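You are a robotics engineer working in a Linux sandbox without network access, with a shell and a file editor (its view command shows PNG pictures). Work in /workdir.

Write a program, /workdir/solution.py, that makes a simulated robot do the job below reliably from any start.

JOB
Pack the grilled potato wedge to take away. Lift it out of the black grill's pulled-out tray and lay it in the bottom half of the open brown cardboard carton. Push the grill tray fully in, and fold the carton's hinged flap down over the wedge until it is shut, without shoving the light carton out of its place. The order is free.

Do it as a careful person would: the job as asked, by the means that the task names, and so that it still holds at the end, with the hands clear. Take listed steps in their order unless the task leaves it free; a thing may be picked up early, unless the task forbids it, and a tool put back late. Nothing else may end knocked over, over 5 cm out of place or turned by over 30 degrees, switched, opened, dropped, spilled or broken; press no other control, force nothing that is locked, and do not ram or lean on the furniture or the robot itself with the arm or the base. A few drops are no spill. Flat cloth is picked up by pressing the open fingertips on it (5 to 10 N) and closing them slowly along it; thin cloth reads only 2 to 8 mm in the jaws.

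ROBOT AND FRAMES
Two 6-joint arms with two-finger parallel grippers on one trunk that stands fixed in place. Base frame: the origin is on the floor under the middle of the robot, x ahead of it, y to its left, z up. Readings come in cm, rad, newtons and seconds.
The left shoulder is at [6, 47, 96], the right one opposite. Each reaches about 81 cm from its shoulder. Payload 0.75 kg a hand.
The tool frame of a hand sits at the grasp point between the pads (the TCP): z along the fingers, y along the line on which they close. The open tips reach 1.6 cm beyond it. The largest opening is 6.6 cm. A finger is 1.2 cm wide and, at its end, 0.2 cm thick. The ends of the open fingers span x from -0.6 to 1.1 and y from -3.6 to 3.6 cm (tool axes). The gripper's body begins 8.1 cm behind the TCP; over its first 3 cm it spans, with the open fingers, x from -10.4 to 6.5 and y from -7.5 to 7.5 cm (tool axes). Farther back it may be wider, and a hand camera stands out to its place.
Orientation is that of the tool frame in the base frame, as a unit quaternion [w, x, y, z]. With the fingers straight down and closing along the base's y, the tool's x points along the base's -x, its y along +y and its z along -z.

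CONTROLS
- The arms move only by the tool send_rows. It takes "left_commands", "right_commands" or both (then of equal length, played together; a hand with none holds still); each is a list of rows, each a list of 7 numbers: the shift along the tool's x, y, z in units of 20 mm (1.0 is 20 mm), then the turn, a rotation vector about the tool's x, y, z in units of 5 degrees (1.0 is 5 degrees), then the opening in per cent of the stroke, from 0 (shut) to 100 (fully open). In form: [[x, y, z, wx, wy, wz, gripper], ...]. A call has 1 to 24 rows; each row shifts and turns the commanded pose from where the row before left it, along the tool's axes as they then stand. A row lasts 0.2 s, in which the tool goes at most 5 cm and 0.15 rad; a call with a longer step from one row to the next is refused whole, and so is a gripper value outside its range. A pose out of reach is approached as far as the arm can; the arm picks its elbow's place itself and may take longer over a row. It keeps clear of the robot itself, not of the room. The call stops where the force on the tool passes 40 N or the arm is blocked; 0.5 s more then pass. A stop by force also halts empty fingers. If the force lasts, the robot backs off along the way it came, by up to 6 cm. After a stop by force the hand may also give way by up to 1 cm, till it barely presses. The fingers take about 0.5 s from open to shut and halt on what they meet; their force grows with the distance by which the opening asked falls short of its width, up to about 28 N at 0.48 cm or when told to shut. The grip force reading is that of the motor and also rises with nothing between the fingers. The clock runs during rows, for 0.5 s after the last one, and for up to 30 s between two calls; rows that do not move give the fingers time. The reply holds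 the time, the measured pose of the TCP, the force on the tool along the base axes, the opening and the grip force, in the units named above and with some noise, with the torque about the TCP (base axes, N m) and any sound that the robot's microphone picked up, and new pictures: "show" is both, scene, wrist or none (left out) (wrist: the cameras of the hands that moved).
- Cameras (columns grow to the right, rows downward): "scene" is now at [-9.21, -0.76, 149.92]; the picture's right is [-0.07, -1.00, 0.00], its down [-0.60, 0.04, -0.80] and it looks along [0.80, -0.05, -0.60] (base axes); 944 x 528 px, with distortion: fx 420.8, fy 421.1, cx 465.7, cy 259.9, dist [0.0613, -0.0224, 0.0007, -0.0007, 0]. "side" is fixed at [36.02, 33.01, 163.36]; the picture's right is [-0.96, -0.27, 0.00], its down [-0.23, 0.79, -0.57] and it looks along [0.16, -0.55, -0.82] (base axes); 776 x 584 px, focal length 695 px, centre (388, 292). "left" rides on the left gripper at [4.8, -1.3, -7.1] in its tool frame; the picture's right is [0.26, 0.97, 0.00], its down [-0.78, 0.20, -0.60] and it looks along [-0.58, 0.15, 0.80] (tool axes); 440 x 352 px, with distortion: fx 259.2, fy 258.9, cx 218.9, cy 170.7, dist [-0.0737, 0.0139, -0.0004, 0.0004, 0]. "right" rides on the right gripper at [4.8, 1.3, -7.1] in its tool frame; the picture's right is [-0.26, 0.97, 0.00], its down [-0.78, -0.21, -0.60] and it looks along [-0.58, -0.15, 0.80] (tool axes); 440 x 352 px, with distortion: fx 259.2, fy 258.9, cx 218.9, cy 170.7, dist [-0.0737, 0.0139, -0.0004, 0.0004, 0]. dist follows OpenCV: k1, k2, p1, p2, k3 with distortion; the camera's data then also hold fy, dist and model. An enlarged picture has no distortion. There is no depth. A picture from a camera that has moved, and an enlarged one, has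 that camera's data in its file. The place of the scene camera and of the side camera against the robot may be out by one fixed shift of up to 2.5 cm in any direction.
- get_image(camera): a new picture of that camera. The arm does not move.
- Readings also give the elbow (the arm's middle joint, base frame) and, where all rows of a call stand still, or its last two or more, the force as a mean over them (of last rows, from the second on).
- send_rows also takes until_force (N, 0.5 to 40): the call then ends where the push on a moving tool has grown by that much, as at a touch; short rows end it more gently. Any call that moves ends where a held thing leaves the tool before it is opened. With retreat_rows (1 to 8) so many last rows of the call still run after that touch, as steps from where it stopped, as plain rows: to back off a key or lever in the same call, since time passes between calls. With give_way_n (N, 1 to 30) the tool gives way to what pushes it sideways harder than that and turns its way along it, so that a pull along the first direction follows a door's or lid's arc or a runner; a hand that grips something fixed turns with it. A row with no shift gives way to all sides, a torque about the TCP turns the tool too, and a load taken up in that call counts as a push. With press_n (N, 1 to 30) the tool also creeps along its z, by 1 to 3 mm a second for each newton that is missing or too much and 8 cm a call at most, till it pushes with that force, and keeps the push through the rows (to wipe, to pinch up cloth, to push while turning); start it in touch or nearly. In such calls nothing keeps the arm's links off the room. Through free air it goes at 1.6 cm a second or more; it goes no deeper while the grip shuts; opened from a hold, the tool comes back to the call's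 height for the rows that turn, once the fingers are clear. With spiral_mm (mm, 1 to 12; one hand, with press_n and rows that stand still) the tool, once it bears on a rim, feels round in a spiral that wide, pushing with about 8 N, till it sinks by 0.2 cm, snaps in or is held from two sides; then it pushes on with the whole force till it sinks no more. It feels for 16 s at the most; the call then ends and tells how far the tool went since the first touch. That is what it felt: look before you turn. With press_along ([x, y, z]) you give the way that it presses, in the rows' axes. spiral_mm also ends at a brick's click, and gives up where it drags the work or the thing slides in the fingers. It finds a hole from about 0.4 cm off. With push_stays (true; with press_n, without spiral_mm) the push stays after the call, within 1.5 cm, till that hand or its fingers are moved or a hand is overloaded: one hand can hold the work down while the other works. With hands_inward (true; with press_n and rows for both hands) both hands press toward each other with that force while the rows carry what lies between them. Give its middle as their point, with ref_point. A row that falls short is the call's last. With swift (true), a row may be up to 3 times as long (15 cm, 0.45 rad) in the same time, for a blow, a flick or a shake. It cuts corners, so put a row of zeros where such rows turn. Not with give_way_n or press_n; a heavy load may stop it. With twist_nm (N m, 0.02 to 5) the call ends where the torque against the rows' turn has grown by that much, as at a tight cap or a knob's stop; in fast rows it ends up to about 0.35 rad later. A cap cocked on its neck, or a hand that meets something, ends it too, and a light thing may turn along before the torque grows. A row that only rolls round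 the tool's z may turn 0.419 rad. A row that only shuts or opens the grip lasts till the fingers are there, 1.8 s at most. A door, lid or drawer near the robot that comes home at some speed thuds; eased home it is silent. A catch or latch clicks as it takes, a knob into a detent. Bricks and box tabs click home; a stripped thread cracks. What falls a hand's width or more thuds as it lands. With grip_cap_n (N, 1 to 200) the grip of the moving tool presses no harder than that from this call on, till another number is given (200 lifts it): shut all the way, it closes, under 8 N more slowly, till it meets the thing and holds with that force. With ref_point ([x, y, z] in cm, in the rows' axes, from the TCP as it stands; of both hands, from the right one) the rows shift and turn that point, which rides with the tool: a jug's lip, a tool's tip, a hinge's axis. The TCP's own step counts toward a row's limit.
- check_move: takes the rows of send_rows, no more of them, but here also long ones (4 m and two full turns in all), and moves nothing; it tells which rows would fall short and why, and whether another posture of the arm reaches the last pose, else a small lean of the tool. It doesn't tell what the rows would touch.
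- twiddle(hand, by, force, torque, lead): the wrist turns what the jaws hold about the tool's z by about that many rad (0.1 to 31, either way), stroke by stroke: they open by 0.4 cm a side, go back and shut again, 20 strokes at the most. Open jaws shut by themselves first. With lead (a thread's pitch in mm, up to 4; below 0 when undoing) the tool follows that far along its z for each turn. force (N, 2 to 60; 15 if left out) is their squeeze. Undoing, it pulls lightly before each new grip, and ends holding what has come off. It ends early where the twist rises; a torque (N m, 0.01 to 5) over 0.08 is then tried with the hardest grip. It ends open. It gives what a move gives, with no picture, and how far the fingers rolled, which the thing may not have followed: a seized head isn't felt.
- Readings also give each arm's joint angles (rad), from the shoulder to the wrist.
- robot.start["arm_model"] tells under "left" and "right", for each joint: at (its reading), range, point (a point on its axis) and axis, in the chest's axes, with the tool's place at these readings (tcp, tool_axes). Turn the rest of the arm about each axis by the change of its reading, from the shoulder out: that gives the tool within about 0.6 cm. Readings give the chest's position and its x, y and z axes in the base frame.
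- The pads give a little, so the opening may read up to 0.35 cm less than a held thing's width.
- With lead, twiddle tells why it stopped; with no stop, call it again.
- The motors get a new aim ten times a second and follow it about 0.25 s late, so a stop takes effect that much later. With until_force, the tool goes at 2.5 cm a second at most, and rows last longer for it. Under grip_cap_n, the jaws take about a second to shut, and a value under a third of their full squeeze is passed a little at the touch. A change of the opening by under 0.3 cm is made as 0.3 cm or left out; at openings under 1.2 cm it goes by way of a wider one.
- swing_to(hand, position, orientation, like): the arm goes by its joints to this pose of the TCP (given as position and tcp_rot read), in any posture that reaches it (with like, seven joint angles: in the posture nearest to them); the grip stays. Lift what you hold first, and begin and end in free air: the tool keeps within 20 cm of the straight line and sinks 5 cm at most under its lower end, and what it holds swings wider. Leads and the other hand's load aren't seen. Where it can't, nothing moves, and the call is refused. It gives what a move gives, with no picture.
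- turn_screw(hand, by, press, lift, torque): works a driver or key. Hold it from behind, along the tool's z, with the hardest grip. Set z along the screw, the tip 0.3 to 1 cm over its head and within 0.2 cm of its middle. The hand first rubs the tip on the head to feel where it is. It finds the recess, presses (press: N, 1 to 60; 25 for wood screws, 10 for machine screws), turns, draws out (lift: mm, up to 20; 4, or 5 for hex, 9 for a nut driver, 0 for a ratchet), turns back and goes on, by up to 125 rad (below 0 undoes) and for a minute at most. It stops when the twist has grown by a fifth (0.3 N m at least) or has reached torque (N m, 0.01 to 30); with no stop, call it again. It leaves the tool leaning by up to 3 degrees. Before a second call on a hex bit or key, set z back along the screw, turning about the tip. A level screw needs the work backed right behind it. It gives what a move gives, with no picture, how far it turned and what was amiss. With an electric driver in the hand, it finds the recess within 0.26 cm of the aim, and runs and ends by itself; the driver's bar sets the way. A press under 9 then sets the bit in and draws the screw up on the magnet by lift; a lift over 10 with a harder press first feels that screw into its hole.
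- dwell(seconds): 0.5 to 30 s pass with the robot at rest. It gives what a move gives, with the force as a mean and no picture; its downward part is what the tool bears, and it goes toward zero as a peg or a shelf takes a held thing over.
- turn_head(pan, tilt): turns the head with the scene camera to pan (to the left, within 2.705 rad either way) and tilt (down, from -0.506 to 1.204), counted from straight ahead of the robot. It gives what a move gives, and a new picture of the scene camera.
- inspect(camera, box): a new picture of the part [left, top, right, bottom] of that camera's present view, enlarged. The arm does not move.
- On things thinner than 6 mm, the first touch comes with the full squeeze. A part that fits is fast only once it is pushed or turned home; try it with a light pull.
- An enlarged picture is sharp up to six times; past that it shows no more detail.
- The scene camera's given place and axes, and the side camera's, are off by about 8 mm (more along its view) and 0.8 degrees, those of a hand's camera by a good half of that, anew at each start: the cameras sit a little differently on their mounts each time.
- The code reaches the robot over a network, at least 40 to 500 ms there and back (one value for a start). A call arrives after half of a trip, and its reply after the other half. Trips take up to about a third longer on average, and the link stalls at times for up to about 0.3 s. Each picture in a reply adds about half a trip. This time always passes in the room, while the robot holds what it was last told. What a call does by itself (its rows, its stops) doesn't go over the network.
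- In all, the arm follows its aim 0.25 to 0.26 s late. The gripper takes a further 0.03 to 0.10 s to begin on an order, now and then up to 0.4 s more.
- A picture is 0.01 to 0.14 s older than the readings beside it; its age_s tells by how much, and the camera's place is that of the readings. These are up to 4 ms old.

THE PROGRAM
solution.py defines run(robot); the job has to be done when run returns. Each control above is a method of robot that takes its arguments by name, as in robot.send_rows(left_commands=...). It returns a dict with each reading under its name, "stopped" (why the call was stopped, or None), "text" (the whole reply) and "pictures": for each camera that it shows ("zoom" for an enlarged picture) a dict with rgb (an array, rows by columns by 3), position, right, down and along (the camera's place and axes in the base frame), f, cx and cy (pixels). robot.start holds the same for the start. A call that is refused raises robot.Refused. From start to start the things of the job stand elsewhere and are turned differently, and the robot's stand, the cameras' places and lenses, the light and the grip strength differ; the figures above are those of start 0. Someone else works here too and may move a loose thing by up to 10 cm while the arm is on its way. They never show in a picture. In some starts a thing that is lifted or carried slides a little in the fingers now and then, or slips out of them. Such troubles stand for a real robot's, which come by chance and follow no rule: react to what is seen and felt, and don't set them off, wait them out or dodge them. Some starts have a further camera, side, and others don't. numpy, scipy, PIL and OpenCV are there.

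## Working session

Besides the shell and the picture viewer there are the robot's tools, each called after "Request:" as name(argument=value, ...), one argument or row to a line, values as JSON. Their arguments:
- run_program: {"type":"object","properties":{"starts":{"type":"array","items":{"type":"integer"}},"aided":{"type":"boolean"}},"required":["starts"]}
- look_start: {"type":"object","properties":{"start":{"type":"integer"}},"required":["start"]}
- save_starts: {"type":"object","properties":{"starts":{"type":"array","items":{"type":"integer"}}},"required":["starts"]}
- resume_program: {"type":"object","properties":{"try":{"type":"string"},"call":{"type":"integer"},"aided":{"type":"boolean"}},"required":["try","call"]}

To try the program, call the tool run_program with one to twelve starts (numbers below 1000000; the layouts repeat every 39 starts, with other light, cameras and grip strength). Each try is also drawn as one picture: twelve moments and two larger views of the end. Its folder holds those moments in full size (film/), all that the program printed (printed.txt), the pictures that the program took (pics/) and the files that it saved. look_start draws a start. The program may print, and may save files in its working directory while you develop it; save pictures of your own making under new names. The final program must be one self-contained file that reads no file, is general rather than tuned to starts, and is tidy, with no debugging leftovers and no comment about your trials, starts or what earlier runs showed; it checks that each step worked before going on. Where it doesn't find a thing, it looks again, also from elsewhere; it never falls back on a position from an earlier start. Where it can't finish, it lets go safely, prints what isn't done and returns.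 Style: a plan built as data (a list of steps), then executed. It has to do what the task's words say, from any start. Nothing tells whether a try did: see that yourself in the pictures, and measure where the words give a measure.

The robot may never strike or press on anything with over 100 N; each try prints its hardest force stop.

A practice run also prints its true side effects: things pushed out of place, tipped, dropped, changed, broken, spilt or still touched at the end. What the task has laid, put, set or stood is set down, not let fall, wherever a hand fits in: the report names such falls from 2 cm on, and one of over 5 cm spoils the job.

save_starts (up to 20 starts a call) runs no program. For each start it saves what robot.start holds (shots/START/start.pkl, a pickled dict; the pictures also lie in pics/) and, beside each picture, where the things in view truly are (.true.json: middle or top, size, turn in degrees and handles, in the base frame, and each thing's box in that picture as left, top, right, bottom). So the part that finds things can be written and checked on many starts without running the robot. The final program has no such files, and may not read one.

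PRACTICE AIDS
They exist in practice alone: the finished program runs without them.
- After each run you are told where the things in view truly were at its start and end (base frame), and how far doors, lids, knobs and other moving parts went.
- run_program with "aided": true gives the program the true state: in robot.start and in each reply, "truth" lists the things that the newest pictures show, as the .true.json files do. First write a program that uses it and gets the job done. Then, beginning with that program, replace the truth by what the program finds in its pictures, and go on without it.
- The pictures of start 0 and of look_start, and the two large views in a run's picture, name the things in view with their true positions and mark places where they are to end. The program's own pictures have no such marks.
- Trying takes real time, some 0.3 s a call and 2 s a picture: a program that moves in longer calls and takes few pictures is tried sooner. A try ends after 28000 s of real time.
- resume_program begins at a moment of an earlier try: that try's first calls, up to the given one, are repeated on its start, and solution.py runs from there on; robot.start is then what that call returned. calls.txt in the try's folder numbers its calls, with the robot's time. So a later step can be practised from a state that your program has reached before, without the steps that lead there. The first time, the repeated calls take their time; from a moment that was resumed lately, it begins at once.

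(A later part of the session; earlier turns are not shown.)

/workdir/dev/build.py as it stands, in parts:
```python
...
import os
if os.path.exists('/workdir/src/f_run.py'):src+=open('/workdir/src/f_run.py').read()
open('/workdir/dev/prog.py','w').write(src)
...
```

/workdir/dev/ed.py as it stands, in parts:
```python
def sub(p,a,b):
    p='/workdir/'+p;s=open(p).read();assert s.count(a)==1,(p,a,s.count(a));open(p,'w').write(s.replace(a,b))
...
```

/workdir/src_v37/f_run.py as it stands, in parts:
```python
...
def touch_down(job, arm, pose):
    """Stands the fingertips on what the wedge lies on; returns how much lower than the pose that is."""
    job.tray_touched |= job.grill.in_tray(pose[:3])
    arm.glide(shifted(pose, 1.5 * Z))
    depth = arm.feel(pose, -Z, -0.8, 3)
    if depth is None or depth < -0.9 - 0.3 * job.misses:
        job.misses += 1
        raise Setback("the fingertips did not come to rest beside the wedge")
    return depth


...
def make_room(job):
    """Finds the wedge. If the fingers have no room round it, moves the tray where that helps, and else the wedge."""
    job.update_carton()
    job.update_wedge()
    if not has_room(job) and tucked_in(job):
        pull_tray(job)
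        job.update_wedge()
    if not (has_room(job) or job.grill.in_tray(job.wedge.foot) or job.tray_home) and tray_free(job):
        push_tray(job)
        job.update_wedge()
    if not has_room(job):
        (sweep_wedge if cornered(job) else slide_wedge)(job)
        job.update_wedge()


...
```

Request:
run_program(
  starts=[87,100,15,14,195],
  aided=true,
)

```text
start 87: the program ran to its end; ended at 332 s after 245 calls; force stops 0; side effects: none; picture: runs/059_start87/film.png
truly, at the start (base frame, cm): potato wedge middle [43.3, -26.5, 82.7], turned 167.0 degrees; burger box top [35.4, 6.9, 80.2], turned 145.0 degrees; grill tray middle [35.2, -35.2, 82.2], slid to 17.0 (shut 0.0, open 19.0); burger box lid middle [29.0, -2.4, 89.0], turned to 110.2 degrees (shut 0.0, open 165.0); burger box middle [35.4, 6.9, 81.8], turned 145.0 degrees; party grill middle [56.5, -34.0, 84.6], turned -86.0 degrees; white cheese piece middle [33.0, 20.0, 81.5], turned -90.0 degrees; pail lid middle [60.8, 13.4, 95.9], turned -90.0 degrees; waffle iron lid middle [58.2, -3.5, 86.5], turned to -0.0 degrees (shut 0.0, open 84.0); waffle iron middle [57.8, -3.5, 83.0], turned -90.0 degrees; olive tongs arm middle [59.7, 18.5, 88.8], turned to -0.0 degrees (shut 0.0, open 7.0); olives pail middle [61.0, 16.8, 87.5], turned -28.0 degrees; olive tongs middle [61.6, 20.4, 90.7], turned -85.0 degrees; grill switch middle [61.9, -54.7, 84.5], turned to -26.0 degrees (shut -26.0, open 26.0)
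truly, at the end (base frame, cm): potato wedge middle [35.2, 8.2, 81.1], turned -177.0 degrees; grill tray middle [52.2, -34.1, 82.2], slid to 0.0 (shut 0.0, open 19.0); burger box lid middle [35.6, 7.1, 86.2], turned to -0.0 degrees (shut 0.0, open 165.0); mince toast middle [38.0, 77.0, 97.8], turned -20.0 degrees; glass plate middle [38.0, 77.0, 96.7], turned -90.0 degrees; baking tray middle [48.5, 77.5, 96.2], turned 0.0 degrees; grill switch middle [61.9, -54.7, 84.5], turned to -26.0 degrees (shut -26.0, open 26.0); party grill middle [56.5, -34.0, 84.6], turned -86.0 degrees; white cheese piece middle [33.0, 20.0, 81.5], turned -90.0 degrees; olive tongs middle [61.6, 20.4, 90.7], turned -85.0 degrees; tongs middle [57.2, 77.9, 97.5], turned -20.0 degrees
truly, parts that move: grill tray slides from 0 (shut) to 190 (open) mm: 170 at the start, -0 to 190 on the way, 0 at the end; burger box lid turns from 0 (shut) to 165 (open) degrees: 110.2 at the start, -0 to 110.4 on the way, -0 at the end; waffle iron lid turns from 0 (shut) to 84 (open) degrees: -0 at the start, -0 to -0 on the way, -0 at the end; olive tongs arm turns from 0 (shut) to 7 (open) degrees: -0 at the start, -0 to -0 on the way, -0 at the end; grill switch turns from -26 (shut) to 26 (open) degrees: -26 at the start, -26 to -26 on the way, -26 at the end
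lift wedge out: right arm was stopped: stopped in row 7 (right hand): held thing left tool; th
Done: wedge is in carton, tray is in and flap is shut.

start 100: the program ran to its end; ended at 274 s after 172 calls; force stops 0; side effects: none; picture: runs/059_start100/film.png
truly, at the start (base frame, cm): potato wedge middle [37.0, -37.1, 82.7], turned -107.0 degrees; burger box top [29.3, -6.3, 80.2], turned -99.0 degrees; grill tray middle [35.2, -35.2, 82.2], slid to 17.0 (shut 0.0, open 19.0); burger box lid middle [40.4, -8.1, 89.0], turned to 110.2 degrees (shut 0.0, open 165.0); mince toast middle [38.0, 77.0, 97.8], turned -20.0 degrees; glass plate middle [38.0, 77.0, 96.7], turned -90.0 degrees; baking tray middle [48.5, 77.5, 96.2], turned 0.0 degrees; party grill middle [56.5, -34.0, 84.6], turned -86.0 degrees; tongs middle [57.1, 77.9, 97.5], turned -20.0 degrees; food box middle [57.8, 78.5, 98.9], turned 0.0 degrees; olive tongs middle [61.6, 20.4, 90.7], turned -85.0 degrees; tongs arm middle [59.1, 79.6, 97.4], turned to -0.0 degrees (shut 0.0, open 15.0); white cheese piece middle [33.0, 20.0, 81.5], turned -90.0 degrees; olive tongs arm middle [59.7, 18.5, 88.8], turned to -0.0 degrees (shut 0.0, open 7.0); pail lid middle [60.8, 13.4, 95.9], turned -90.0 degrees; olives pail middle [61.0, 16.8, 87.5], turned -28.0 degrees
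truly, at the end (base frame, cm): potato wedge middle [28.1, -5.7, 81.1], turned -104.0 degrees; burger box top [29.7, -6.4, 80.2], turned -99.0 degrees; grill tray middle [52.2, -34.0, 82.2], slid to 0.0 (shut 0.0, open 19.0); burger box lid middle [29.6, -6.4, 86.2], turned to -0.0 degrees (shut 0.0, open 165.0); baking tray middle [48.5, 77.5, 96.2], turned 0.0 degrees; white cheese piece middle [33.0, 20.0, 81.5], turned -90.0 degrees; party grill middle [56.5, -34.0, 84.6], turned -86.0 degrees; olive tongs middle [61.6, 20.4, 90.7], turned -85.0 degrees; tongs middle [57.1, 77.9, 97.5], turned -20.0 degrees; olive tongs arm middle [59.7, 18.5, 88.8], turned to -0.0 degrees (shut 0.0, open 7.0); pail lid middle [60.8, 13.4, 95.9], turned -90.0 degrees; food box middle [57.8, 78.5, 98.9], turned 0.0 degrees
truly, parts that move: grill tray slides from 0 (shut) to 190 (open) mm: 170 at the start, 0 to 170 on the way, 0 at the end; burger box lid turns from 0 (shut) to 165 (open) degrees: 110.2 at the start, -0 to 111.6 on the way, -0 at the end; tongs arm turns from 0 (shut) to 15 (open) degrees: -0 at the start, -0 to -0 on the way, -0 at the end; olive tongs arm turns from 0 (shut) to 7 (open) degrees: -0 at the start, -0 to -0 on the way, -0 at the end; waffle iron lid turns from 0 (shut) to 84 (open) degrees: -0 at the start, -0 to -0 on the way, -0 at the end
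Done: wedge is in carton, tray is in and flap is shut.

start 15: the program ran to its end; ended at 209 s after 142 calls; force stops 0; side effects: none; picture: runs/059_start15/film.png
truly, at the start (base frame, cm): potato wedge middle [54.8, -31.2, 82.7], turned -165.0 degrees; burger box top [43.5, 4.6, 80.2], turned -81.0 degrees; grill tray middle [50.2, -35.2, 82.2], slid to 17.0 (shut 0.0, open 19.0); burger box lid middle [54.6, 6.4, 89.0], turned to 110.2 degrees (shut 0.0, open 165.0); burger box middle [43.5, 4.6, 81.8], turned -81.0 degrees; white cheese piece middle [48.0, 20.0, 81.5], turned -90.0 degrees; party grill middle [71.5, -34.0, 84.6], turned -86.0 degrees
truly, at the end (base frame, cm): potato wedge middle [43.9, 4.8, 81.1], turned -178.0 degrees; burger box top [43.7, 4.5, 80.2], turned -81.0 degrees; grill tray middle [67.2, -34.1, 82.2], slid to 0.0 (shut 0.0, open 19.0); burger box lid middle [43.6, 4.5, 86.2], turned to -0.0 degrees (shut 0.0, open 165.0); mince toast middle [53.0, 77.0, 97.8], turned -20.0 degrees; glass plate middle [53.0, 77.0, 96.7], turned -90.0 degrees; white cheese piece middle [48.0, 20.0, 81.5], turned -90.0 degrees
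truly, parts that move: grill tray slides from 0 (shut) to 190 (open) mm: 170 at the start, -0 to 170 on the way, 0 at the end; burger box lid turns from 0 (shut) to 165 (open) degrees: 110.2 at the start, -0 to 110.4 on the way, -0 at the end; waffle iron lid turns from 0 (shut) to 84 (open) degrees: -0 at the start, -0 to -0 on the way, -0 at the end; olive tongs arm turns from 0 (shut) to 7 (open) degrees: -0 at the start, -0 to -0 on the way, -0 at the end
Done: wedge is in carton, tray is in and flap is shut.

start 14: the program ran to its end; ended at 255 s after 174 calls; force stops 0; side effects: none; picture: runs/059_start14/film.png
truly, at the start (base frame, cm): potato wedge middle [47.7, -21.6, 82.7], turned 15.0 degrees; burger box top [36.8, -2.1, 80.2], turned -118.0 degrees; grill tray middle [40.2, -35.2, 82.2], slid to 17.0 (shut 0.0, open 19.0); burger box lid middle [46.7, -7.4, 89.0], turned to 110.2 degrees (shut 0.0, open 165.0); burger box middle [36.8, -2.1, 81.8], turned -118.0 degrees; white cheese piece middle [38.0, 20.0, 81.5], turned -90.0 degrees; party grill middle [61.5, -34.0, 84.6], turned -86.0 degrees; pail lid middle [65.8, 13.4, 95.9], turned -90.0 degrees; waffle iron lid middle [63.2, -3.5, 86.5], turned to -0.0 degrees (shut 0.0, open 84.0); waffle iron middle [62.8, -3.5, 83.0], turned -90.0 degrees; olive tongs arm middle [64.7, 18.5, 88.8], turned to -0.0 degrees (shut 0.0, open 7.0)
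truly, at the end (base frame, cm): potato wedge middle [38.1, -3.1, 81.1], turned 35.0 degrees; burger box top [36.8, -1.8, 80.2], turned -118.0 degrees; grill tray middle [57.2, -34.1, 82.2], slid to 0.0 (shut 0.0, open 19.0); burger box lid middle [36.7, -1.8, 86.2], turned to -0.0 degrees (shut 0.0, open 165.0); mince toast middle [43.0, 77.0, 97.8], turned -20.0 degrees; glass plate middle [43.0, 77.0, 96.7], turned -90.0 degrees; white cheese piece middle [38.0, 20.0, 81.5], turned -90.0 degrees; capers jar middle [54.8, 77.0, 136.4], turned 10.0 degrees; baking tray middle [53.5, 77.5, 96.2], turned 0.0 degrees
truly, parts that move: grill tray slides from 0 (shut) to 190 (open) mm: 170 at the start, -0 to 190 on the way, 0 at the end; burger box lid turns from 0 (shut) to 165 (open) degrees: 110.2 at the start, -0 to 111 on the way, -0 at the end; waffle iron lid turns from 0 (shut) to 84 (open) degrees: -0 at the start, -0 to -0 on the way, -0 at the end; olive tongs arm turns from 0 (shut) to 7 (open) degrees: -0 at the start, -0 to -0 on the way, -0 at the end; grill switch turns from -26 (shut) to 26 (open) degrees: -26 at the start, -26 to -26 on the way, -26 at the end
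Done: wedge is in carton, tray is in and flap is shut.

start 195: the program ran to its end; ended at 253 s after 196 calls; force stops 0; side effects: none; picture: runs/059_start195/film.png
truly, at the start (base frame, cm): potato wedge middle [56.2, -23.2, 82.7], turned 135.0 degrees; burger box top [49.1, 3.9, 80.2], turned -72.0 degrees; grill tray middle [50.2, -35.2, 82.2], slid to 17.0 (shut 0.0, open 19.0); burger box lid middle [59.8, 7.5, 89.0], turned to 110.2 degrees (shut 0.0, open 165.0); burger box middle [49.1, 3.9, 81.8], turned -72.0 degrees; white cheese piece middle [48.0, 20.0, 81.5], turned -90.0 degrees
truly, at the end (base frame, cm): potato wedge middle [49.5, 3.2, 81.1], turned -164.0 degrees; burger box top [49.2, 3.2, 80.2], turned -72.0 degrees; grill tray middle [67.2, -34.0, 82.2], slid to 0.0 (shut 0.0, open 19.0); burger box lid middle [49.1, 3.2, 86.2], turned to -0.0 degrees (shut 0.0, open 165.0); mince toast middle [53.0, 77.0, 97.8], turned -20.0 degrees; glass plate middle [53.0, 77.0, 96.7], turned -90.0 degrees; pizza pan middle [21.0, 79.5, 96.3], turned -50.0 degrees; white cheese piece middle [48.0, 20.0, 81.5], turned -90.0 degrees
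truly, parts that move: grill tray slides from 0 (shut) to 190 (open) mm: 170 at the start, -0 to 190 on the way, 0 at the end; burger box lid turns from 0 (shut) to 165 (open) degrees: 110.2 at the start, -0 to 111.8 on the way, -0 at the end; waffle iron lid turns from 0 (shut) to 84 (open) degrees: -0 at the start, -0 to -0 on the way, -0 at the end; olive tongs arm turns from 0 (shut) to 7 (open) degrees: -0 at the start, -0 to -0 on the way, -0 at the end
Done: wedge is in carton, tray is in and flap is shut.
```

```bash
cd /workdir; for s in 87 14 195; do echo == $s; awk '/== make_room/{f=1} f&&/> feel/{n++} f&&n==1{print} n==2{print;exit}' runs/059_start$s/log.txt | cut -c1-130 | tail -9; done; for s in 87 100 15 14 195; do echo == $s; grep "plan_grasp\|plan_catch" runs/059_start$s/log.txt | tail -1 | cut -c1-170; awk '/== pick_up/{f=1} /== wedge_in_carton/{f=0} f&&/^  #.* w /{for(i=1;i<=NF;i++)if($i=="w"&&$(i+1)<2.4)printf "%s/%s ",$(i+1),$(i+2)}END{print ""}' runs/059_start$s/log.txt; done
```

```text
== 87
  #43 54.7 r n1 [ 26.54 -36.98  83.85] F [14.  2.  0.] w 0.0 10.7   wedge.centre=[42.2, -26.6, 82.7]  tray.now=18.17
  #44 55.5 r n1 [ 26.37 -36.97  83.82] F [14.  3. -0.] w 0.0 10.7   wedge.centre=[42.0, -26.6, 82.7]  tray.now=18.34
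  #45 56.4 r n1 [ 26.13 -37.    83.84] F [13.  3. -1.] w 0.0 10.5   wedge.centre=[41.8, -26.6, 82.7]  tray.now=18.56
  #46 57.2 r n1 [ 25.96 -37.02  83.81] F [13.  3.  0.] w 0.0 10.8   wedge.centre=[41.6, -26.6, 82.7]  tray.now=18.76
  #47 58.0 r n1 [ 25.72 -37.03  83.82] F [13.  4. -6.] w 0.0 10.5   wedge.centre=[41.3, -26.7, 82.7]  tray.now=18.99
  #48 58.9 r n1 [ 25.7  -37.04  83.83] F [18.  3. -3.] w 0.0 11.2    tray.now=19.0
  #49 59.7 r n1 [ 25.68 -37.05  83.84] F [21.  5. -7.] w 0.0 10.9  
  #50 60.5 r n1 [ 25.69 -37.04  83.85] F [ 2.  0. -1.] w 0.0 10.9  
> feel 2.33 [0.1s]
== 14
  #41 56.2 r n1 [ 31.12 -35.94  83.96] F [13.  4. -5.] w 0.0 0.1   wedge.centre=[46.2, -21.7, 82.7]  tray.now=18.52
  #42 57.1 r n1 [ 30.89 -35.98  83.98] F [13.  3. -5.] w 0.0 0.1   wedge.centre=[46.0, -21.7, 82.7]  tray.now=18.76
  #43 58.0 r n1 [ 30.74 -35.99  83.96] F [14.  4. -3.] w 0.0 0.0   wedge.centre=[45.8, -21.7, 82.7]  tray.now=18.92
  #44 58.9 r n1 [ 30.64 -35.98  83.98] F [17.  6. -6.] w 0.0 0.1   wedge.centre=[45.7, -21.7, 82.7]  tray.now=19.0
  #45 59.8 r n1 [ 30.63 -35.99  83.99] F [19.  6. -9.] w 0.0 0.1  
  #46 60.7 r n1 [ 30.61 -35.99  84.01] F [ 23.   5. -10.] w 0.0 0.1  
  #47 61.6 r n1 [ 30.58 -36.05  84.08] F [ 26.   6. -12.] w 0.0 0.0  
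  #48 62.5 r n1 [ 30.6  -36.03  84.11] F [-5. -3. -5.] w 0.0 0.0  
> feel 2.18 [0.1s]
== 195
  #51 58.8 r n1 [ 41.2  -36.5   84.66] F [15.  0. 10.] w 0.08 1.2   wedge.centre=[55.0, -23.3, 82.7]  tray.now=18.1
  #52 59.6 r n1 [ 41.  -36.5  84.6] F [15.  0. 10.] w 0.08 0.3   wedge.centre=[54.8, -23.3, 82.7]  tray.now=18.3
  #53 60.3 r n1 [ 40.74 -36.51  84.61] F [14.  0. 10.] w 0.08 0.7   wedge.centre=[54.6, -23.3, 82.7]  tray.now=18.54
  #54 61.1 r n1 [ 40.52 -36.38  84.64] F [14.  3. 10.] w 0.05 0.1   wedge.centre=[54.4, -23.4, 82.7]  tray.now=18.77
  #55 61.9 r n1 [ 40.28 -36.34  84.63] F [15.  3.  9.] w 0.05 0.1   wedge.centre=[54.1, -23.4, 82.7]  tray.now=19.0
  #56 62.7 r n1 [ 40.27 -36.31  84.69] F [19.  3.  8.] w 0.05 0.1  
  #57 63.4 r n1 [ 40.26 -36.32  84.79] F [21.  4.  9.] w 0.05 0.0   wedge.centre=[54.2, -23.4, 82.7]
  #58 64.2 r n1 [ 40.3  -36.22  84.91] F [ 2. -0.  5.] w 0.05 0.4  
> feel 2.14 [0.1s]
== 87
> plan_grasp (Move([ 37.04 -30.61  85.2   -0.29   0.07   0.23], [0. 0. 1.], 0.24, 2.47), Hold(0.000, 0.24, 0.000)) [0.2s]
1.38/5.1 0.0/3.2 0.0/2.6 0.0/2.7 0.0/3.2 0.0/2.9 0.0/3.3 1.36/5.9 1.3/2.9 1.42/5.1 1.39/5.5 1.39/4.8 1.39/5.1 1.39/4.9 1.39/5.2 1.39/4.6 1.39/4.8 1.38/5.0 1.36/4.0 1.27/5.1 1.27/5.2 1.29/5.7 
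== 100
> plan_grasp (Move([ 30.69 -35.39  83.63   1.29  -0.2    0.06], [0. 0. 1.], 0.000, 0.21), Hold(0.000, 0.21, 0.000)) [0.2s]
1.42/8.1 1.39/6.8 1.39/7.2 1.39/7.0 1.39/7.4 1.39/6.9 1.39/7.3 1.39/6.9 1.39/6.7 1.39/6.8 1.39/6.6 1.39/7.3 
== 15
> plan_grasp (Move([ 56.48 -30.63  83.08   0.23   0.25   0.27], [-0.29 -0.07  0.96], 0.023, 1.72), Hold(0.30, 0.21, 0.000)) [0.2s]
1.42/6.5 1.39/6.9 1.39/7.0 1.39/6.2 1.36/5.5 1.36/5.4 1.36/5.8 1.36/5.9 1.36/5.9 1.36/6.1 1.36/5.9 1.36/4.9 1.36/5.3 1.36/4.2 1.36/5.0 1.36/5.1 
== 14
> plan_grasp (Move([ 43.56 -20.82  83.21   3.6    0.5    0.01], [-0.39 -0.19  0.9 ], 0.094, 3.88), Hold(-0.45, 0.21, 0.000)) [0.2s]
1.4/6.1 1.4/5.5 1.4/5.6 1.4/5.5 1.4/5.2 1.4/5.4 1.4/4.9 1.4/5.5 1.4/5.6 1.4/5.5 1.4/4.7 1.4/5.0 1.37/5.2 1.37/4.7 
== 195
> plan_grasp (Move([ 51.21 -24.42  84.32  -0.78   0.47  -0.17], [-0.31  0.31  0.9 ], 0.000, 2.93), Hold(0.45, 0.21, 0.000)) [0.2s]
1.4/6.7 1.4/6.6 1.4/6.2 1.4/6.9 1.4/6.3 1.4/6.3 1.4/6.2 1.4/6.3 1.4/6.4 1.4/6.0 1.4/6.5 
```

```bash
cd /workdir; python3 - <<'E'
import sys;sys.path.insert(0,'dev')
from ed import *
sub('src/f_run.py','"""Stands the fingertips on what the wedge lies on; returns how much lower than the pose that is."""','"""Stands the fingertips on the tray\'s floor or the worktop; returns how much lower than the pose that is."""')
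sub('src/f_run.py','the fingertips did not come to rest beside the wedge','the fingertips did not come to rest at the expected height')
sub('src/f_run.py','''    """Finds the wedge. If the fingers have no room round it, moves the tray where that helps, and else the wedge."""''','''    """Finds the wedge. If the fingers have no room round it, moves the tray where that helps, then the wedge."""''')
E
python3 dev/build.py final; awk 'length>120' solution.py; python3 -m pyflakes solution.py 2>&1 | head; cp solution.py dev/final_v37.py; rm -rf src_v37; cp -r src src_v37; wc -l solution.py
```

```text
python3.13: No module named pyflakes
1858 solution.py
```

Request:
run_program(
  starts=[126,131,234,139,125,138,167,129,133,135,142,144],
)

```text
start 126: the program ran to its end; ended at 394 s after 246 calls; force stops 0; side effects: none; picture: runs/060_start126/film.png
truly, at the start (base frame, cm): potato wedge middle [43.3, -26.5, 82.7], turned 167.0 degrees; burger box top [35.4, 6.9, 80.2], turned 146.0 degrees; grill tray middle [35.2, -35.2, 82.2], slid to 17.0 (shut 0.0, open 19.0); burger box lid middle [29.0, -2.4, 89.0], turned to 110.2 degrees (shut 0.0, open 165.0); burger box middle [35.4, 6.9, 81.8], turned 146.0 degrees; white cheese piece middle [33.0, 20.0, 81.5], turned -90.0 degrees; pail lid middle [60.8, 13.4, 95.9], turned -90.0 degrees; waffle iron lid middle [58.2, -3.5, 86.5], turned to -0.0 degrees (shut 0.0, open 84.0); olive tongs arm middle [59.7, 18.5, 88.8], turned to -0.0 degrees (shut 0.0, open 7.0); party grill middle [56.5, -34.0, 84.6], turned -86.0 degrees; waffle iron middle [57.8, -3.5, 83.0], turned -90.0 degrees; olive tongs middle [61.6, 20.4, 90.7], turned -85.0 degrees; olives pail middle [61.0, 16.8, 87.5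], turned -28.0 degrees
truly, at the end (base frame, cm): potato wedge middle [35.6, 9.5, 81.1], turned -163.0 degrees; burger box top [35.7, 7.1, 80.2], turned 145.0 degrees; grill tray middle [52.2, -34.0, 82.2], slid to 0.0 (shut 0.0, open 19.0); burger box lid middle [35.7, 7.1, 86.2], turned to -0.0 degrees (shut 0.0, open 165.0); mince toast middle [38.0, 77.0, 97.8], turned -20.0 degrees; glass plate middle [38.0, 77.0, 96.7], turned -90.0 degrees; baking tray middle [48.5, 77.5, 96.2], turned 0.0 degrees; party grill middle [56.5, -34.0, 84.6], turned -86.0 degrees; white cheese piece middle [33.0, 20.0, 81.5], turned -90.0 degrees; olive tongs middle [61.6, 20.4, 90.7], turned -85.0 degrees; tongs middle [57.1, 77.9, 97.5], turned -20.0 degrees
truly, parts that move: grill tray slides from 0 (shut) to 190 (open) mm: 170 at the start, -0 to 190 on the way, 0 at the end; burger box lid turns from 0 (shut) to 165 (open) degrees: 110.2 at the start, -0 to 110.8 on the way, -0 at the end; waffle iron lid turns from 0 (shut) to 84 (open) degrees: -0 at the start, -0 to -0 on the way, -0 at the end; olive tongs arm turns from 0 (shut) to 7 (open) degrees: -0 at the start, -0 to -0 on the way, -0 at the end
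lift the wedge out: the right arm was stopped: stopped in row 10 (right hand): the held thing left the tool; the commanded pose is now the measured one
Done: the wedge is in the carton, the tray is in and the flap is shut.

start 131: the program ran to its end; ended at 232 s after 166 calls; force stops 0; side effects: none; picture: runs/060_start131/film.png
truly, at the start (base frame, cm): potato wedge middle [47.7, -21.6, 82.7], turned 15.0 degrees; burger box top [36.8, -2.1, 80.2], turned -118.0 degrees; grill tray middle [40.2, -35.2, 82.2], slid to 17.0 (shut 0.0, open 19.0); burger box lid middle [46.7, -7.4, 89.0], turned to 110.2 degrees (shut 0.0, open 165.0); mince toast middle [43.0, 77.0, 97.8], turned -20.0 degrees; glass plate middle [43.0, 77.0, 96.7], turned -90.0 degrees; burger box middle [36.8, -2.1, 81.8], turned -118.0 degrees; baking tray middle [53.5, 77.5, 96.2], turned 0.0 degrees; white cheese piece middle [38.0, 20.0, 81.5], turned -90.0 degrees
truly, at the end (base frame, cm): potato wedge middle [37.8, -2.4, 81.1], turned 35.0 degrees; burger box top [36.6, -1.6, 80.2], turned -118.0 degrees; grill tray middle [57.2, -34.0, 82.2], slid to 0.0 (shut 0.0, open 19.0); burger box lid middle [36.6, -1.6, 86.2], turned to -0.0 degrees (shut 0.0, open 165.0); mince toast middle [43.0, 77.0, 97.8], turned -20.0 degrees; glass plate middle [43.0, 77.0, 96.7], turned -90.0 degrees; white cheese piece middle [38.0, 20.0, 81.5], turned -90.0 degrees; capers jar middle [54.8, 77.0, 136.4], turned 10.0 degrees; baking tray middle [53.5, 77.5, 96.2], turned 0.0 degrees; party grill middle [61.5, -34.0, 84.6], turned -86.0 degrees
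truly, parts that move: grill tray slides from 0 (shut) to 190 (open) mm: 170 at the start, -0 to 190 on the way, 0 at the end; burger box lid turns from 0 (shut) to 165 (open) degrees: 110.2 at the start, -0 to 111 on the way, -0 at the end; grill switch turns from -26 (shut) to 26 (open) degrees: -26 at the start, -26 to -26 on the way, -26 at the end; waffle iron lid turns from 0 (shut) to 84 (open) degrees: -0 at the start, -0 to -0 on the way, -0 at the end; olive tongs arm turns from 0 (shut) to 7 (open) degrees: -0 at the start, -0 to -0 on the way, -0 at the end
Done: the wedge is in the carton, the tray is in and the flap is shut.

start 234: the program ran to its end; ended at 308 s after 197 calls; force stops 0; side effects: none; picture: runs/060_start234/film.png
truly, at the start (base frame, cm): potato wedge middle [56.2, -23.2, 82.7], turned 135.0 degrees; burger box top [49.1, 3.9, 80.2], turned -72.0 degrees; grill tray middle [50.2, -35.2, 82.2], slid to 17.0 (shut 0.0, open 19.0); burger box lid middle [59.8, 7.5, 89.0], turned to 110.2 degrees (shut 0.0, open 165.0); burger box middle [49.1, 3.9, 81.8], turned -72.0 degrees; white cheese piece middle [48.0, 20.0, 81.5], turned -90.0 degrees; party grill middle [71.5, -34.0, 84.6], turned -86.0 degrees
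truly, at the end (base frame, cm): potato wedge middle [49.6, 3.5, 81.1], turned -165.0 degrees; burger box top [49.2, 3.3, 80.2], turned -72.0 degrees; grill tray middle [67.2, -34.0, 82.2], slid to 0.0 (shut 0.0, open 19.0); burger box lid middle [49.1, 3.2, 86.2], turned to -0.0 degrees (shut 0.0, open 165.0); mince toast middle [53.0, 77.0, 97.8], turned -20.0 degrees; glass plate middle [53.0, 77.0, 96.7], turned -90.0 degrees; pizza pan middle [21.0, 79.5, 96.3], turned -50.0 degrees; white cheese piece middle [48.0, 20.0, 81.5], turned -90.0 degrees
truly, parts that move: grill tray slides from 0 (shut) to 190 (open) mm: 170 at the start, -0 to 190 on the way, 0 at the end; burger box lid turns from 0 (shut) to 165 (open) degrees: 110.2 at the start, -0 to 111.6 on the way, -0 at the end; waffle iron lid turns from 0 (shut) to 84 (open) degrees: -0 at the start, -0 to -0 on the way, -0 at the end; olive tongs arm turns from 0 (shut) to 7 (open) degrees: -0 at the start, -0 to -0 on the way, -0 at the end; grill switch turns from -26 (shut) to 26 (open) degrees: -26 at the start, -26 to -26 on the way, -26 at the end
Done: the wedge is in the carton, the tray is in and the flap is shut.

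start 139: the program ran to its end; ended at 256 s after 167 calls; force stops 0; side effects: none; picture: runs/060_start139/film.png
truly, at the start (base frame, cm): potato wedge middle [37.0, -37.1, 82.7], turned -107.0 degrees; burger box top [29.3, -6.3, 80.2], turned -99.0 degrees; grill tray middle [35.2, -35.2, 82.2], slid to 17.0 (shut 0.0, open 19.0); burger box lid middle [40.4, -8.1, 89.0], turned to 110.2 degrees (shut 0.0, open 165.0); mince toast middle [38.0, 77.0, 97.8], turned -20.0 degrees; glass plate middle [38.0, 77.0, 96.7], turned -90.0 degrees; baking tray middle [48.5, 77.5, 96.2], turned 0.0 degrees; party grill middle [56.5, -34.0, 84.6], turned -86.0 degrees; burger box middle [29.3, -6.3, 81.8], turned -99.0 degrees; white cheese piece middle [33.0, 20.0, 81.5], turned -90.0 degrees; tongs middle [57.2, 77.9, 97.5], turned -20.0 degrees
truly, at the end (base frame, cm): potato wedge middle [27.7, -5.8, 81.1], turned -104.0 degrees; burger box top [29.6, -6.3, 80.2], turned -99.0 degrees; grill tray middle [52.2, -34.1, 82.2], slid to 0.0 (shut 0.0, open 19.0); burger box lid middle [29.5, -6.3, 86.2], turned to -0.0 degrees (shut 0.0, open 165.0); mince toast middle [38.0, 77.0, 97.8], turned -20.0 degrees; glass plate middle [38.0, 77.0, 96.7], turned -90.0 degrees; baking tray middle [48.5, 77.5, 96.2], turned 0.0 degrees; white cheese piece middle [33.0, 20.0, 81.5], turned -90.0 degrees; party grill middle [56.5, -34.0, 84.6], turned -86.0 degrees; olive tongs middle [61.6, 20.4, 90.7], turned -85.0 degrees; tongs middle [57.2, 77.9, 97.5], turned -20.0 degrees; olive tongs arm middle [59.7, 18.5, 88.8], turned to -0.0 degrees (shut 0.0, open 7.0); pail lid middle [60.8, 13.4, 95.9], turned -90.0 degrees; food box middle [57.8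, 78.5, 98.9], turned 0.0 degrees
truly, parts that move: grill tray slides from 0 (shut) to 190 (open) mm: 170 at the start, -0 to 170.1 on the way, 0 at the end; burger box lid turns from 0 (shut) to 165 (open) degrees: 110.2 at the start, -0 to 111.4 on the way, -0 at the end; olive tongs arm turns from 0 (shut) to 7 (open) degrees: -0 at the start, -0 to -0 on the way, -0 at the end; waffle iron lid turns from 0 (shut) to 84 (open) degrees: -0 at the start, -0 to -0 on the way, -0 at the end
Done: the wedge is in the carton, the tray is in and the flap is shut.

start 125: the program ran to its end; ended at 341 s after 223 calls; force stops 0; side effects: none; picture: runs/060_start125/film.png
truly, at the start (base frame, cm): potato wedge middle [44.5, -28.0, 82.7], turned -23.0 degrees; burger box top [36.1, -2.8, 80.2], turned -6.0 degrees; grill tray middle [40.2, -35.2, 82.2], slid to 17.0 (shut 0.0, open 19.0); burger box lid middle [37.3, 8.4, 89.0], turned to 110.2 degrees (shut 0.0, open 165.0); burger box middle [36.1, -2.8, 81.8], turned -6.0 degrees; white cheese piece middle [38.0, 20.0, 81.5], turned -90.0 degrees; party grill middle [61.5, -34.0, 84.6], turned -86.0 degrees; pail lid middle [65.8, 13.4, 95.9], turned -90.0 degrees; waffle iron lid middle [63.2, -3.5, 86.5], turned to -0.0 degrees (shut 0.0, open 84.0); olive tongs arm middle [64.7, 18.5, 88.8], turned to -0.0 degrees (shut 0.0, open 7.0); waffle iron middle [62.8, -3.5, 83.0], turned -90.0 degrees; olives pail middle [66.0, 16.8, 87.5], turned -28.0 degrees; olive tongs middle [66.6, 20.4, 90.7], turned -85.0 degrees
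truly, at the end (base frame, cm): potato wedge middle [35.7, -2.9, 81.0], turned 133.0 degrees; burger box top [35.8, -3.3, 80.2], turned -6.0 degrees; grill tray middle [57.2, -34.1, 82.2], slid to 0.0 (shut 0.0, open 19.0); burger box lid middle [35.8, -3.3, 86.2], turned to -0.0 degrees (shut 0.0, open 165.0); glass plate middle [43.0, 77.0, 96.7], turned -90.0 degrees; white cheese piece middle [38.0, 20.0, 81.5], turned -90.0 degrees; baking tray middle [53.5, 77.5, 96.2], turned 0.0 degrees
truly, parts that move: grill tray slides from 0 (shut) to 190 (open) mm: 170 at the start, -0 to 170 on the way, 0 at the end; burger box lid turns from 0 (shut) to 165 (open) degrees: 110.2 at the start, -0 to 111.3 on the way, -0 at the end; waffle iron lid turns from 0 (shut) to 84 (open) degrees: -0 at the start, -0 to -0 on the way, -0 at the end; olive tongs arm turns from 0 (shut) to 7 (open) degrees: -0 at the start, -0 to -0 on the way, -0 at the end; grill switch turns from -26 (shut) to 26 (open) degrees: -26 at the start, -26 to -26 on the way, -26 at the end
lay the wedge in the carton: the right arm was stopped: stopped in row 11 (right hand): the held thing left the tool; the commanded pose is now the measured one
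Done: the wedge is in the carton, the tray is in and the flap is shut.

start 138: the program ran to its end; ended at 298 s after 205 calls; force stops 0; side effects: none; picture: runs/060_start138/film.png
truly, at the start (base frame, cm): potato wedge middle [45.4, -23.5, 82.7], turned -33.0 degrees; burger box top [37.2, -3.4, 80.2], turned 63.0 degrees; grill tray middle [40.2, -35.2, 82.2], slid to 17.0 (shut 0.0, open 19.0); burger box lid middle [27.1, 1.7, 89.0], turned to 110.2 degrees (shut 0.0, open 165.0); burger box middle [37.2, -3.4, 81.8], turned 63.0 degrees; white cheese piece middle [38.0, 20.0, 81.5], turned -90.0 degrees; party grill middle [61.5, -34.0, 84.6], turned -86.0 degrees; waffle iron lid middle [63.2, -3.5, 86.5], turned to -0.0 degrees (shut 0.0, open 84.0); pail lid middle [65.8, 13.4, 95.9], turned -90.0 degrees; waffle iron middle [62.8, -3.5, 83.0], turned -90.0 degrees; olive tongs arm middle [64.7, 18.5, 88.8], turned to -0.0 degrees (shut 0.0, open 7.0)
truly, at the end (base frame, cm): potato wedge middle [35.7, -2.6, 81.1], turned -121.0 degrees; burger box top [37.5, -3.7, 80.2], turned 63.0 degrees; grill tray middle [57.2, -34.1, 82.2], slid to 0.0 (shut 0.0, open 19.0); burger box lid middle [37.6, -3.8, 86.2], turned to -0.0 degrees (shut 0.0, open 165.0); mince toast middle [43.0, 77.0, 97.8], turned -20.0 degrees; glass plate middle [43.0, 77.0, 96.7], turned -90.0 degrees; white cheese piece middle [38.0, 20.0, 81.5], turned -90.0 degrees; baking tray middle [53.5, 77.5, 96.2], turned 0.0 degrees; roast peppers jar middle [62.2, 74.0, 136.6], turned -20.0 degrees; party grill middle [61.5, -34.0, 84.6], turned -86.0 degrees
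truly, parts that move: grill tray slides from 0 (shut) to 190 (open) mm: 170 at the start, -0 to 170.7 on the way, 0 at the end; burger box lid turns from 0 (shut) to 165 (open) degrees: 110.2 at the start, -0 to 110.9 on the way, -0 at the end; waffle iron lid turns from 0 (shut) to 84 (open) degrees: -0 at the start, -0 to -0 on the way, -0 at the end; olive tongs arm turns from 0 (shut) to 7 (open) degrees: -0 at the start, -0 to -0 on the way, -0 at the end
lift the wedge out: the right arm was stopped: stopped in row 10 (right hand): the held thing left the tool; the commanded pose is now the measured one
Done: the wedge is in the carton, the tray is in and the flap is shut.

start 167: the program ran to its end; ended at 223 s after 137 calls; force stops 0; side effects: none; picture: runs/060_start167/film.png
truly, at the start (base frame, cm): potato wedge middle [37.5, -22.9, 82.7], turned -127.0 degrees; burger box top [40.1, 4.3, 80.2], turned 161.0 degrees; grill tray middle [40.2, -35.2, 82.2], slid to 17.0 (shut 0.0, open 19.0); burger box lid middle [36.4, -6.4, 89.0], turned to 110.2 degrees (shut 0.0, open 165.0); burger box middle [40.1, 4.3, 81.8], turned 161.0 degrees; white cheese piece middle [38.0, 20.0, 81.5], turned -90.0 degrees; pail lid middle [65.8, 13.4, 95.9], turned -90.0 degrees; waffle iron lid middle [63.2, -3.5, 86.5], turned to -0.0 degrees (shut 0.0, open 84.0); party grill middle [61.5, -34.0, 84.6], turned -86.0 degrees; waffle iron middle [62.8, -3.5, 83.0], turned -90.0 degrees; olive tongs arm middle [64.7, 18.5, 88.8], turned to -0.0 degrees (shut 0.0, open 7.0)
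truly, at the end (base frame, cm): potato wedge middle [40.0, 6.1, 81.1], turned -163.0 degrees; burger box top [40.2, 4.6, 80.2], turned 160.0 degrees; grill tray middle [57.2, -34.1, 82.2], slid to 0.0 (shut 0.0, open 19.0); burger box lid middle [40.2, 4.6, 86.2], turned to -0.0 degrees (shut 0.0, open 165.0); mince toast middle [43.0, 77.0, 97.8], turned -20.0 degrees; glass plate middle [43.0, 77.0, 96.7], turned -90.0 degrees; white cheese piece middle [38.0, 20.0, 81.5], turned -90.0 degrees; baking tray middle [53.5, 77.5, 96.2], turned 0.0 degrees; grill switch middle [66.9, -54.7, 84.5], turned to -26.0 degrees (shut -26.0, open 26.0); party grill middle [61.5, -34.0, 84.6], turned -86.0 degrees; roast peppers jar middle [62.2, 74.0, 136.6], turned -20.0 degrees
truly, parts that move: grill tray slides from 0 (shut) to 190 (open) mm: 170 at the start, -0 to 171.3 on the way, 0 at the end; burger box lid turns from 0 (shut) to 165 (open) degrees: 110.2 at the start, -0 to 110.5 on the way, -0 at the end; waffle iron lid turns from 0 (shut) to 84 (open) degrees: -0 at the start, -0 to -0 on the way, -0 at the end; olive tongs arm turns from 0 (shut) to 7 (open) degrees: -0 at the start, -0 to -0 on the way, -0 at the end; grill switch turns from -26 (shut) to 26 (open) degrees: -26 at the start, -26 to -26 on the way, -26 at the end
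Done: the wedge is in the carton, the tray is in and the flap is shut.

start 129: the program ran to its end; ended at 179 s after 134 calls; force stops 0; side effects: none; picture: runs/060_start129/film.png
truly, at the start (base frame, cm): potato wedge middle [40.0, -30.6, 82.7], turned 57.0 degrees; burger box top [30.4, 3.8, 80.2], turned -97.0 degrees; grill tray middle [35.2, -35.2, 82.2], slid to 17.0 (shut 0.0, open 19.0); burger box lid middle [41.6, 2.4, 89.0], turned to 110.2 degrees (shut 0.0, open 165.0); party grill middle [56.5, -34.0, 84.6], turned -86.0 degrees; mince toast middle [38.0, 77.0, 97.8], turned -20.0 degrees; glass plate middle [38.0, 77.0, 96.7], turned -90.0 degrees; baking tray middle [48.5, 77.5, 96.2], turned 0.0 degrees; tongs middle [57.2, 77.9, 97.5], turned -20.0 degrees; food box middle [57.8, 78.5, 98.9], turned 0.0 degrees; olive tongs middle [61.6, 20.4, 90.7], turned -85.0 degrees; tongs arm middle [59.2, 79.5, 97.4], turned to -0.0 degrees (shut 0.0, open 15.0); white cheese piece middle [33.0, 20.0, 81.5], turned -90.0 degrees; olive tongs arm middle [59.7, 18.5, 88.8], turned to -0.0 degrees (shut 0.0, open 7.0); pail lid middle [60.8, 13.4, 95.9], turned -90.0 degrees
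truly, at the end (base frame, cm): potato wedge middle [31.0, 3.7, 81.1], turned 91.0 degrees; burger box top [30.3, 3.6, 80.2], turned -97.0 degrees; grill tray middle [52.2, -34.1, 82.2], slid to 0.0 (shut 0.0, open 19.0); burger box lid middle [30.2, 3.6, 86.2], turned to -0.0 degrees (shut 0.0, open 165.0); mince toast middle [38.0, 77.0, 97.8], turned -20.0 degrees; glass plate middle [38.0, 77.0, 96.7], turned -90.0 degrees; baking tray middle [48.5, 77.5, 96.2], turned 0.0 degrees; party grill middle [56.5, -34.0, 84.6], turned -86.0 degrees; white cheese piece middle [33.0, 20.0, 81.5], turned -90.0 degrees; olive tongs middle [61.6, 20.4, 90.7], turned -85.0 degrees; tongs middle [57.2, 77.9, 97.5], turned -20.0 degrees; olive tongs arm middle [59.7, 18.5, 88.8], turned to -0.0 degrees (shut 0.0, open 7.0); pail lid middle [60.8, 13.4, 95.9], turned -90.0 degrees
truly, parts that move: grill tray slides from 0 (shut) to 190 (open) mm: 170 at the start, -0 to 170 on the way, 0 at the end; burger box lid turns from 0 (shut) to 165 (open) degrees: 110.2 at the start, -0 to 111 on the way, -0 at the end; tongs arm turns from 0 (shut) to 15 (open) degrees: -0 at the start, -0 to -0 on the way, -0 at the end; olive tongs arm turns from 0 (shut) to 7 (open) degrees: -0 at the start, -0 to -0 on the way, -0 at the end; waffle iron lid turns from 0 (shut) to 84 (open) degrees: -0 at the start, -0 to -0 on the way, -0 at the end
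Done: the wedge is in the carton, the tray is in and the flap is shut.

start 133: the program ran to its end; ended at 201 s after 132 calls; force stops 0; side effects: none; picture: runs/060_start133/film.png
truly, at the start (base frame, cm): potato wedge middle [34.6, -33.6, 82.7], turned -111.0 degrees; burger box top [36.5, 6.9, 80.2], turned -26.0 degrees; grill tray middle [40.2, -35.2, 82.2], slid to 17.0 (shut 0.0, open 19.0); burger box lid middle [41.4, 17.1, 89.0], turned to 110.2 degrees (shut 0.0, open 165.0); burger box middle [36.5, 6.9, 81.8], turned -26.0 degrees; white cheese piece middle [38.0, 20.0, 81.5], turned -90.0 degrees; pail lid middle [65.8, 13.4, 95.9], turned -90.0 degrees; waffle iron lid middle [63.2, -3.5, 86.5], turned to -0.0 degrees (shut 0.0, open 84.0); party grill middle [61.5, -34.0, 84.6], turned -86.0 degrees; olive tongs arm middle [64.7, 18.5, 88.8], turned to -0.0 degrees (shut 0.0, open 7.0); waffle iron middle [62.8, -3.5, 83.0], turned -90.0 degrees; olive tongs middle [66.6, 20.4, 90.7], turned -85.0 degrees; olives pail middle [66.0, 16.8, 87.5], turned -28.0 degrees
truly, at the end (base frame, cm): potato wedge middle [36.3, 7.1, 81.1], turned -134.0 degrees; burger box top [36.8, 6.7, 80.2], turned -26.0 degrees; grill tray middle [57.2, -34.1, 82.2], slid to 0.0 (shut 0.0, open 19.0); burger box lid middle [36.8, 6.6, 86.2], turned to -0.0 degrees (shut 0.0, open 165.0); mince toast middle [43.0, 77.0, 97.8], turned -20.0 degrees; glass plate middle [43.0, 77.0, 96.7], turned -90.0 degrees; white cheese piece middle [38.0, 20.0, 81.5], turned -90.0 degrees; baking tray middle [53.5, 77.5, 96.2], turned 0.0 degrees; party grill middle [61.5, -34.0, 84.6], turned -86.0 degrees; grill switch middle [66.9, -54.7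, 84.5], turned to -26.0 degrees (shut -26.0, open 26.0)
truly, parts that move: grill tray slides from 0 (shut) to 190 (open) mm: 170 at the start, -0 to 170.7 on the way, 0 at the end; burger box lid turns from 0 (shut) to 165 (open) degrees: 110.2 at the start, -0 to 111 on the way, -0 at the end; waffle iron lid turns from 0 (shut) to 84 (open) degrees: -0 at the start, -0 to -0 on the way, -0 at the end; olive tongs arm turns from 0 (shut) to 7 (open) degrees: -0 at the start, -0 to -0 on the way, -0 at the end; grill switch turns from -26 (shut) to 26 (open) degrees: -26 at the start, -26 to -26 on the way, -26 at the end
Done: the wedge is in the carton, the tray is in and the flap is shut.

start 135: the program ran to its end; ended at 202 s after 131 calls; force stops 0; side effects: none; picture: runs/060_start135/film.png
truly, at the start (base frame, cm): potato wedge middle [43.0, -30.3, 82.7], turned -81.0 degrees; burger box top [43.1, -4.2, 80.2], turned 75.0 degrees; grill tray middle [50.2, -35.2, 82.2], slid to 17.0 (shut 0.0, open 19.0); burger box lid middle [32.2, -1.4, 89.0], turned to 110.2 degrees (shut 0.0, open 165.0); burger box middle [43.1, -4.2, 81.8], turned 75.0 degrees; white cheese piece middle [48.0, 20.0, 81.5], turned -90.0 degrees
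truly, at the end (base frame, cm): potato wedge middle [43.5, -3.7, 81.1], turned -150.0 degrees; burger box top [43.5, -4.3, 80.2], turned 75.0 degrees; grill tray middle [67.2, -34.0, 82.2], slid to 0.0 (shut 0.0, open 19.0); burger box lid middle [43.6, -4.3, 86.2], turned to -0.0 degrees (shut 0.0, open 165.0); pail lid middle [50.5, 79.5, 131.3], turned -90.0 degrees; mince toast middle [53.0, 77.0, 97.8], turned -20.0 degrees; glass plate middle [53.0, 77.0, 96.7], turned -90.0 degrees; pizza pan middle [21.0, 79.5, 96.3], turned -50.0 degrees; white cheese piece middle [48.0, 20.0, 81.5], turned -90.0 degrees
truly, parts that move: grill tray slides from 0 (shut) to 190 (open) mm: 170 at the start, -0 to 172.1 on the way, 0 at the end; burger box lid turns from 0 (shut) to 165 (open) degrees: 110.2 at the start, -0 to 111.4 on the way, -0 at the end; waffle iron lid turns from 0 (shut) to 84 (open) degrees: -0 at the start, -0 to -0 on the way, -0 at the end; olive tongs arm turns from 0 (shut) to 7 (open) degrees: -0 at the start, -0 to -0 on the way, -0 at the end
Done: the wedge is in the carton, the tray is in and the flap is shut.

start 142: the program ran to its end; ended at 194 s after 143 calls; force stops 0; side effects: none; picture: runs/060_start142/film.png
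truly, at the start (base frame, cm): potato wedge middle [44.3, -22.8, 82.7], turned -146.0 degrees; burger box top [37.6, 8.3, 80.2], turned 7.0 degrees; grill tray middle [40.2, -35.2, 82.2], slid to 17.0 (shut 0.0, open 19.0); burger box lid middle [36.3, 19.5, 89.0], turned to 110.2 degrees (shut 0.0, open 165.0); burger box middle [37.6, 8.3, 81.8], turned 7.0 degrees; party grill middle [61.5, -34.0, 84.6], turned -86.0 degrees; pail lid middle [65.8, 13.4, 95.9], turned -90.0 degrees; waffle iron lid middle [63.2, -3.5, 86.5], turned to -0.0 degrees (shut 0.0, open 84.0); olive tongs arm middle [64.7, 18.5, 88.8], turned to -0.0 degrees (shut 0.0, open 7.0)
truly, at the end (base frame, cm): potato wedge middle [37.8, 9.3, 81.1], turned -164.0 degrees; burger box top [37.8, 7.7, 80.2], turned 7.0 degrees; grill tray middle [57.2, -34.1, 82.2], slid to 0.0 (shut 0.0, open 19.0); burger box lid middle [37.8, 7.6, 86.2], turned to -0.0 degrees (shut 0.0, open 165.0); mince toast middle [43.0, 77.0, 97.8], turned -20.0 degrees; glass plate middle [43.0, 77.0, 96.7], turned -90.0 degrees; white cheese piece middle [38.0, 20.0, 81.5], turned -90.0 degrees; baking tray middle [53.5, 77.5, 96.2], turned 0.0 degrees; party grill middle [61.5, -34.0, 84.6], turned -86.0 degrees; grill switch middle [66.9, -54.7, 84.5], turned to -26.0 degrees (shut -26.0, open 26.0)
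truly, parts that move: grill tray slides from 0 (shut) to 190 (open) mm: 170 at the start, -0 to 170 on the way, 0 at the end; burger box lid turns from 0 (shut) to 165 (open) degrees: 110.2 at the start, -0 to 111.5 on the way, -0 at the end; waffle iron lid turns from 0 (shut) to 84 (open) degrees: -0 at the start, -0 to -0 on the way, -0 at the end; olive tongs arm turns from 0 (shut) to 7 (open) degrees: -0 at the start, -0 to -0 on the way, -0 at the end; grill switch turns from -26 (shut) to 26 (open) degrees: -26 at the start, -26 to -26 on the way, -26 at the end
Done: the wedge is in the carton, the tray is in and the flap is shut.

start 144: the program ran to its end; ended at 351 s after 257 calls; force stops 0; side effects: none; picture: runs/060_start144/film.png
truly, at the start (base frame, cm): potato wedge middle [38.6, -21.2, 82.7], turned -101.0 degrees; burger box top [38.9, 7.6, 80.2], turned -59.0 degrees; grill tray middle [40.2, -35.2, 82.2], slid to 17.0 (shut 0.0, open 19.0); burger box lid middle [48.6, 13.4, 89.0], turned to 110.2 degrees (shut 0.0, open 165.0); burger box middle [38.9, 7.6, 81.8], turned -59.0 degrees; white cheese piece middle [38.0, 20.0, 81.5], turned -90.0 degrees; party grill middle [61.5, -34.0, 84.6], turned -86.0 degrees; pail lid middle [65.8, 13.4, 95.9], turned -90.0 degrees; waffle iron lid middle [63.2, -3.5, 86.5], turned to -0.0 degrees (shut 0.0, open 84.0); olive tongs arm middle [64.7, 18.5, 88.8], turned to -0.0 degrees (shut 0.0, open 7.0); waffle iron middle [62.8, -3.5, 83.0], turned -90.0 degrees; olive tongs middle [66.6, 20.4, 90.7], turned -85.0 degrees; olives pail middle [66.0, 16.8, 87.5], turned -28.0 degrees
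truly, at the end (base frame, cm): potato wedge middle [39.5, 8.2, 81.1], turned -147.0 degrees; burger box top [39.1, 7.7, 80.2], turned -59.0 degrees; grill tray middle [57.2, -34.1, 82.2], slid to 0.0 (shut 0.0, open 19.0); burger box lid middle [39.0, 7.7, 86.2], turned to -0.0 degrees (shut 0.0, open 165.0); mince toast middle [43.0, 77.0, 97.8], turned -20.0 degrees; glass plate middle [43.0, 77.0, 96.7], turned -90.0 degrees; white cheese piece middle [38.0, 20.0, 81.5], turned -90.0 degrees; baking tray middle [53.5, 77.5, 96.2], turned 0.0 degrees
truly, parts that move: grill tray slides from 0 (shut) to 190 (open) mm: 170 at the start, -0 to 170.2 on the way, 0 at the end; burger box lid turns from 0 (shut) to 165 (open) degrees: 110.2 at the start, 0 to 110.7 on the way, -0 at the end; waffle iron lid turns from 0 (shut) to 84 (open) degrees: -0 at the start, -0 to -0 on the way, -0 at the end; olive tongs arm turns from 0 (shut) to 7 (open) degrees: -0 at the start, -0 to -0 on the way, -0 at the end; grill switch turns from -26 (shut) to 26 (open) degrees: -26 at the start, -26 to -26 on the way, -26 at the end
lift the wedge out: the right arm was stopped: stopped in row 8 (right hand): the held thing left the tool; the commanded pose is now the measured one
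lift the wedge out: the right arm was stopped: stopped in row 1 (right hand): the held thing left the tool; the commanded pose is now the measured one
lay the wedge in the carton: the right arm was stopped: stopped in row 9 (right hand): the held thing left the tool; the commanded pose is now the measured one
lay the wedge in the carton: the right arm was stopped: stopped in row 1 (right hand): the held thing left the tool; the commanded pose is now the measured one
Done: the wedge is in the carton, the tray is in and the flap is shut.
```

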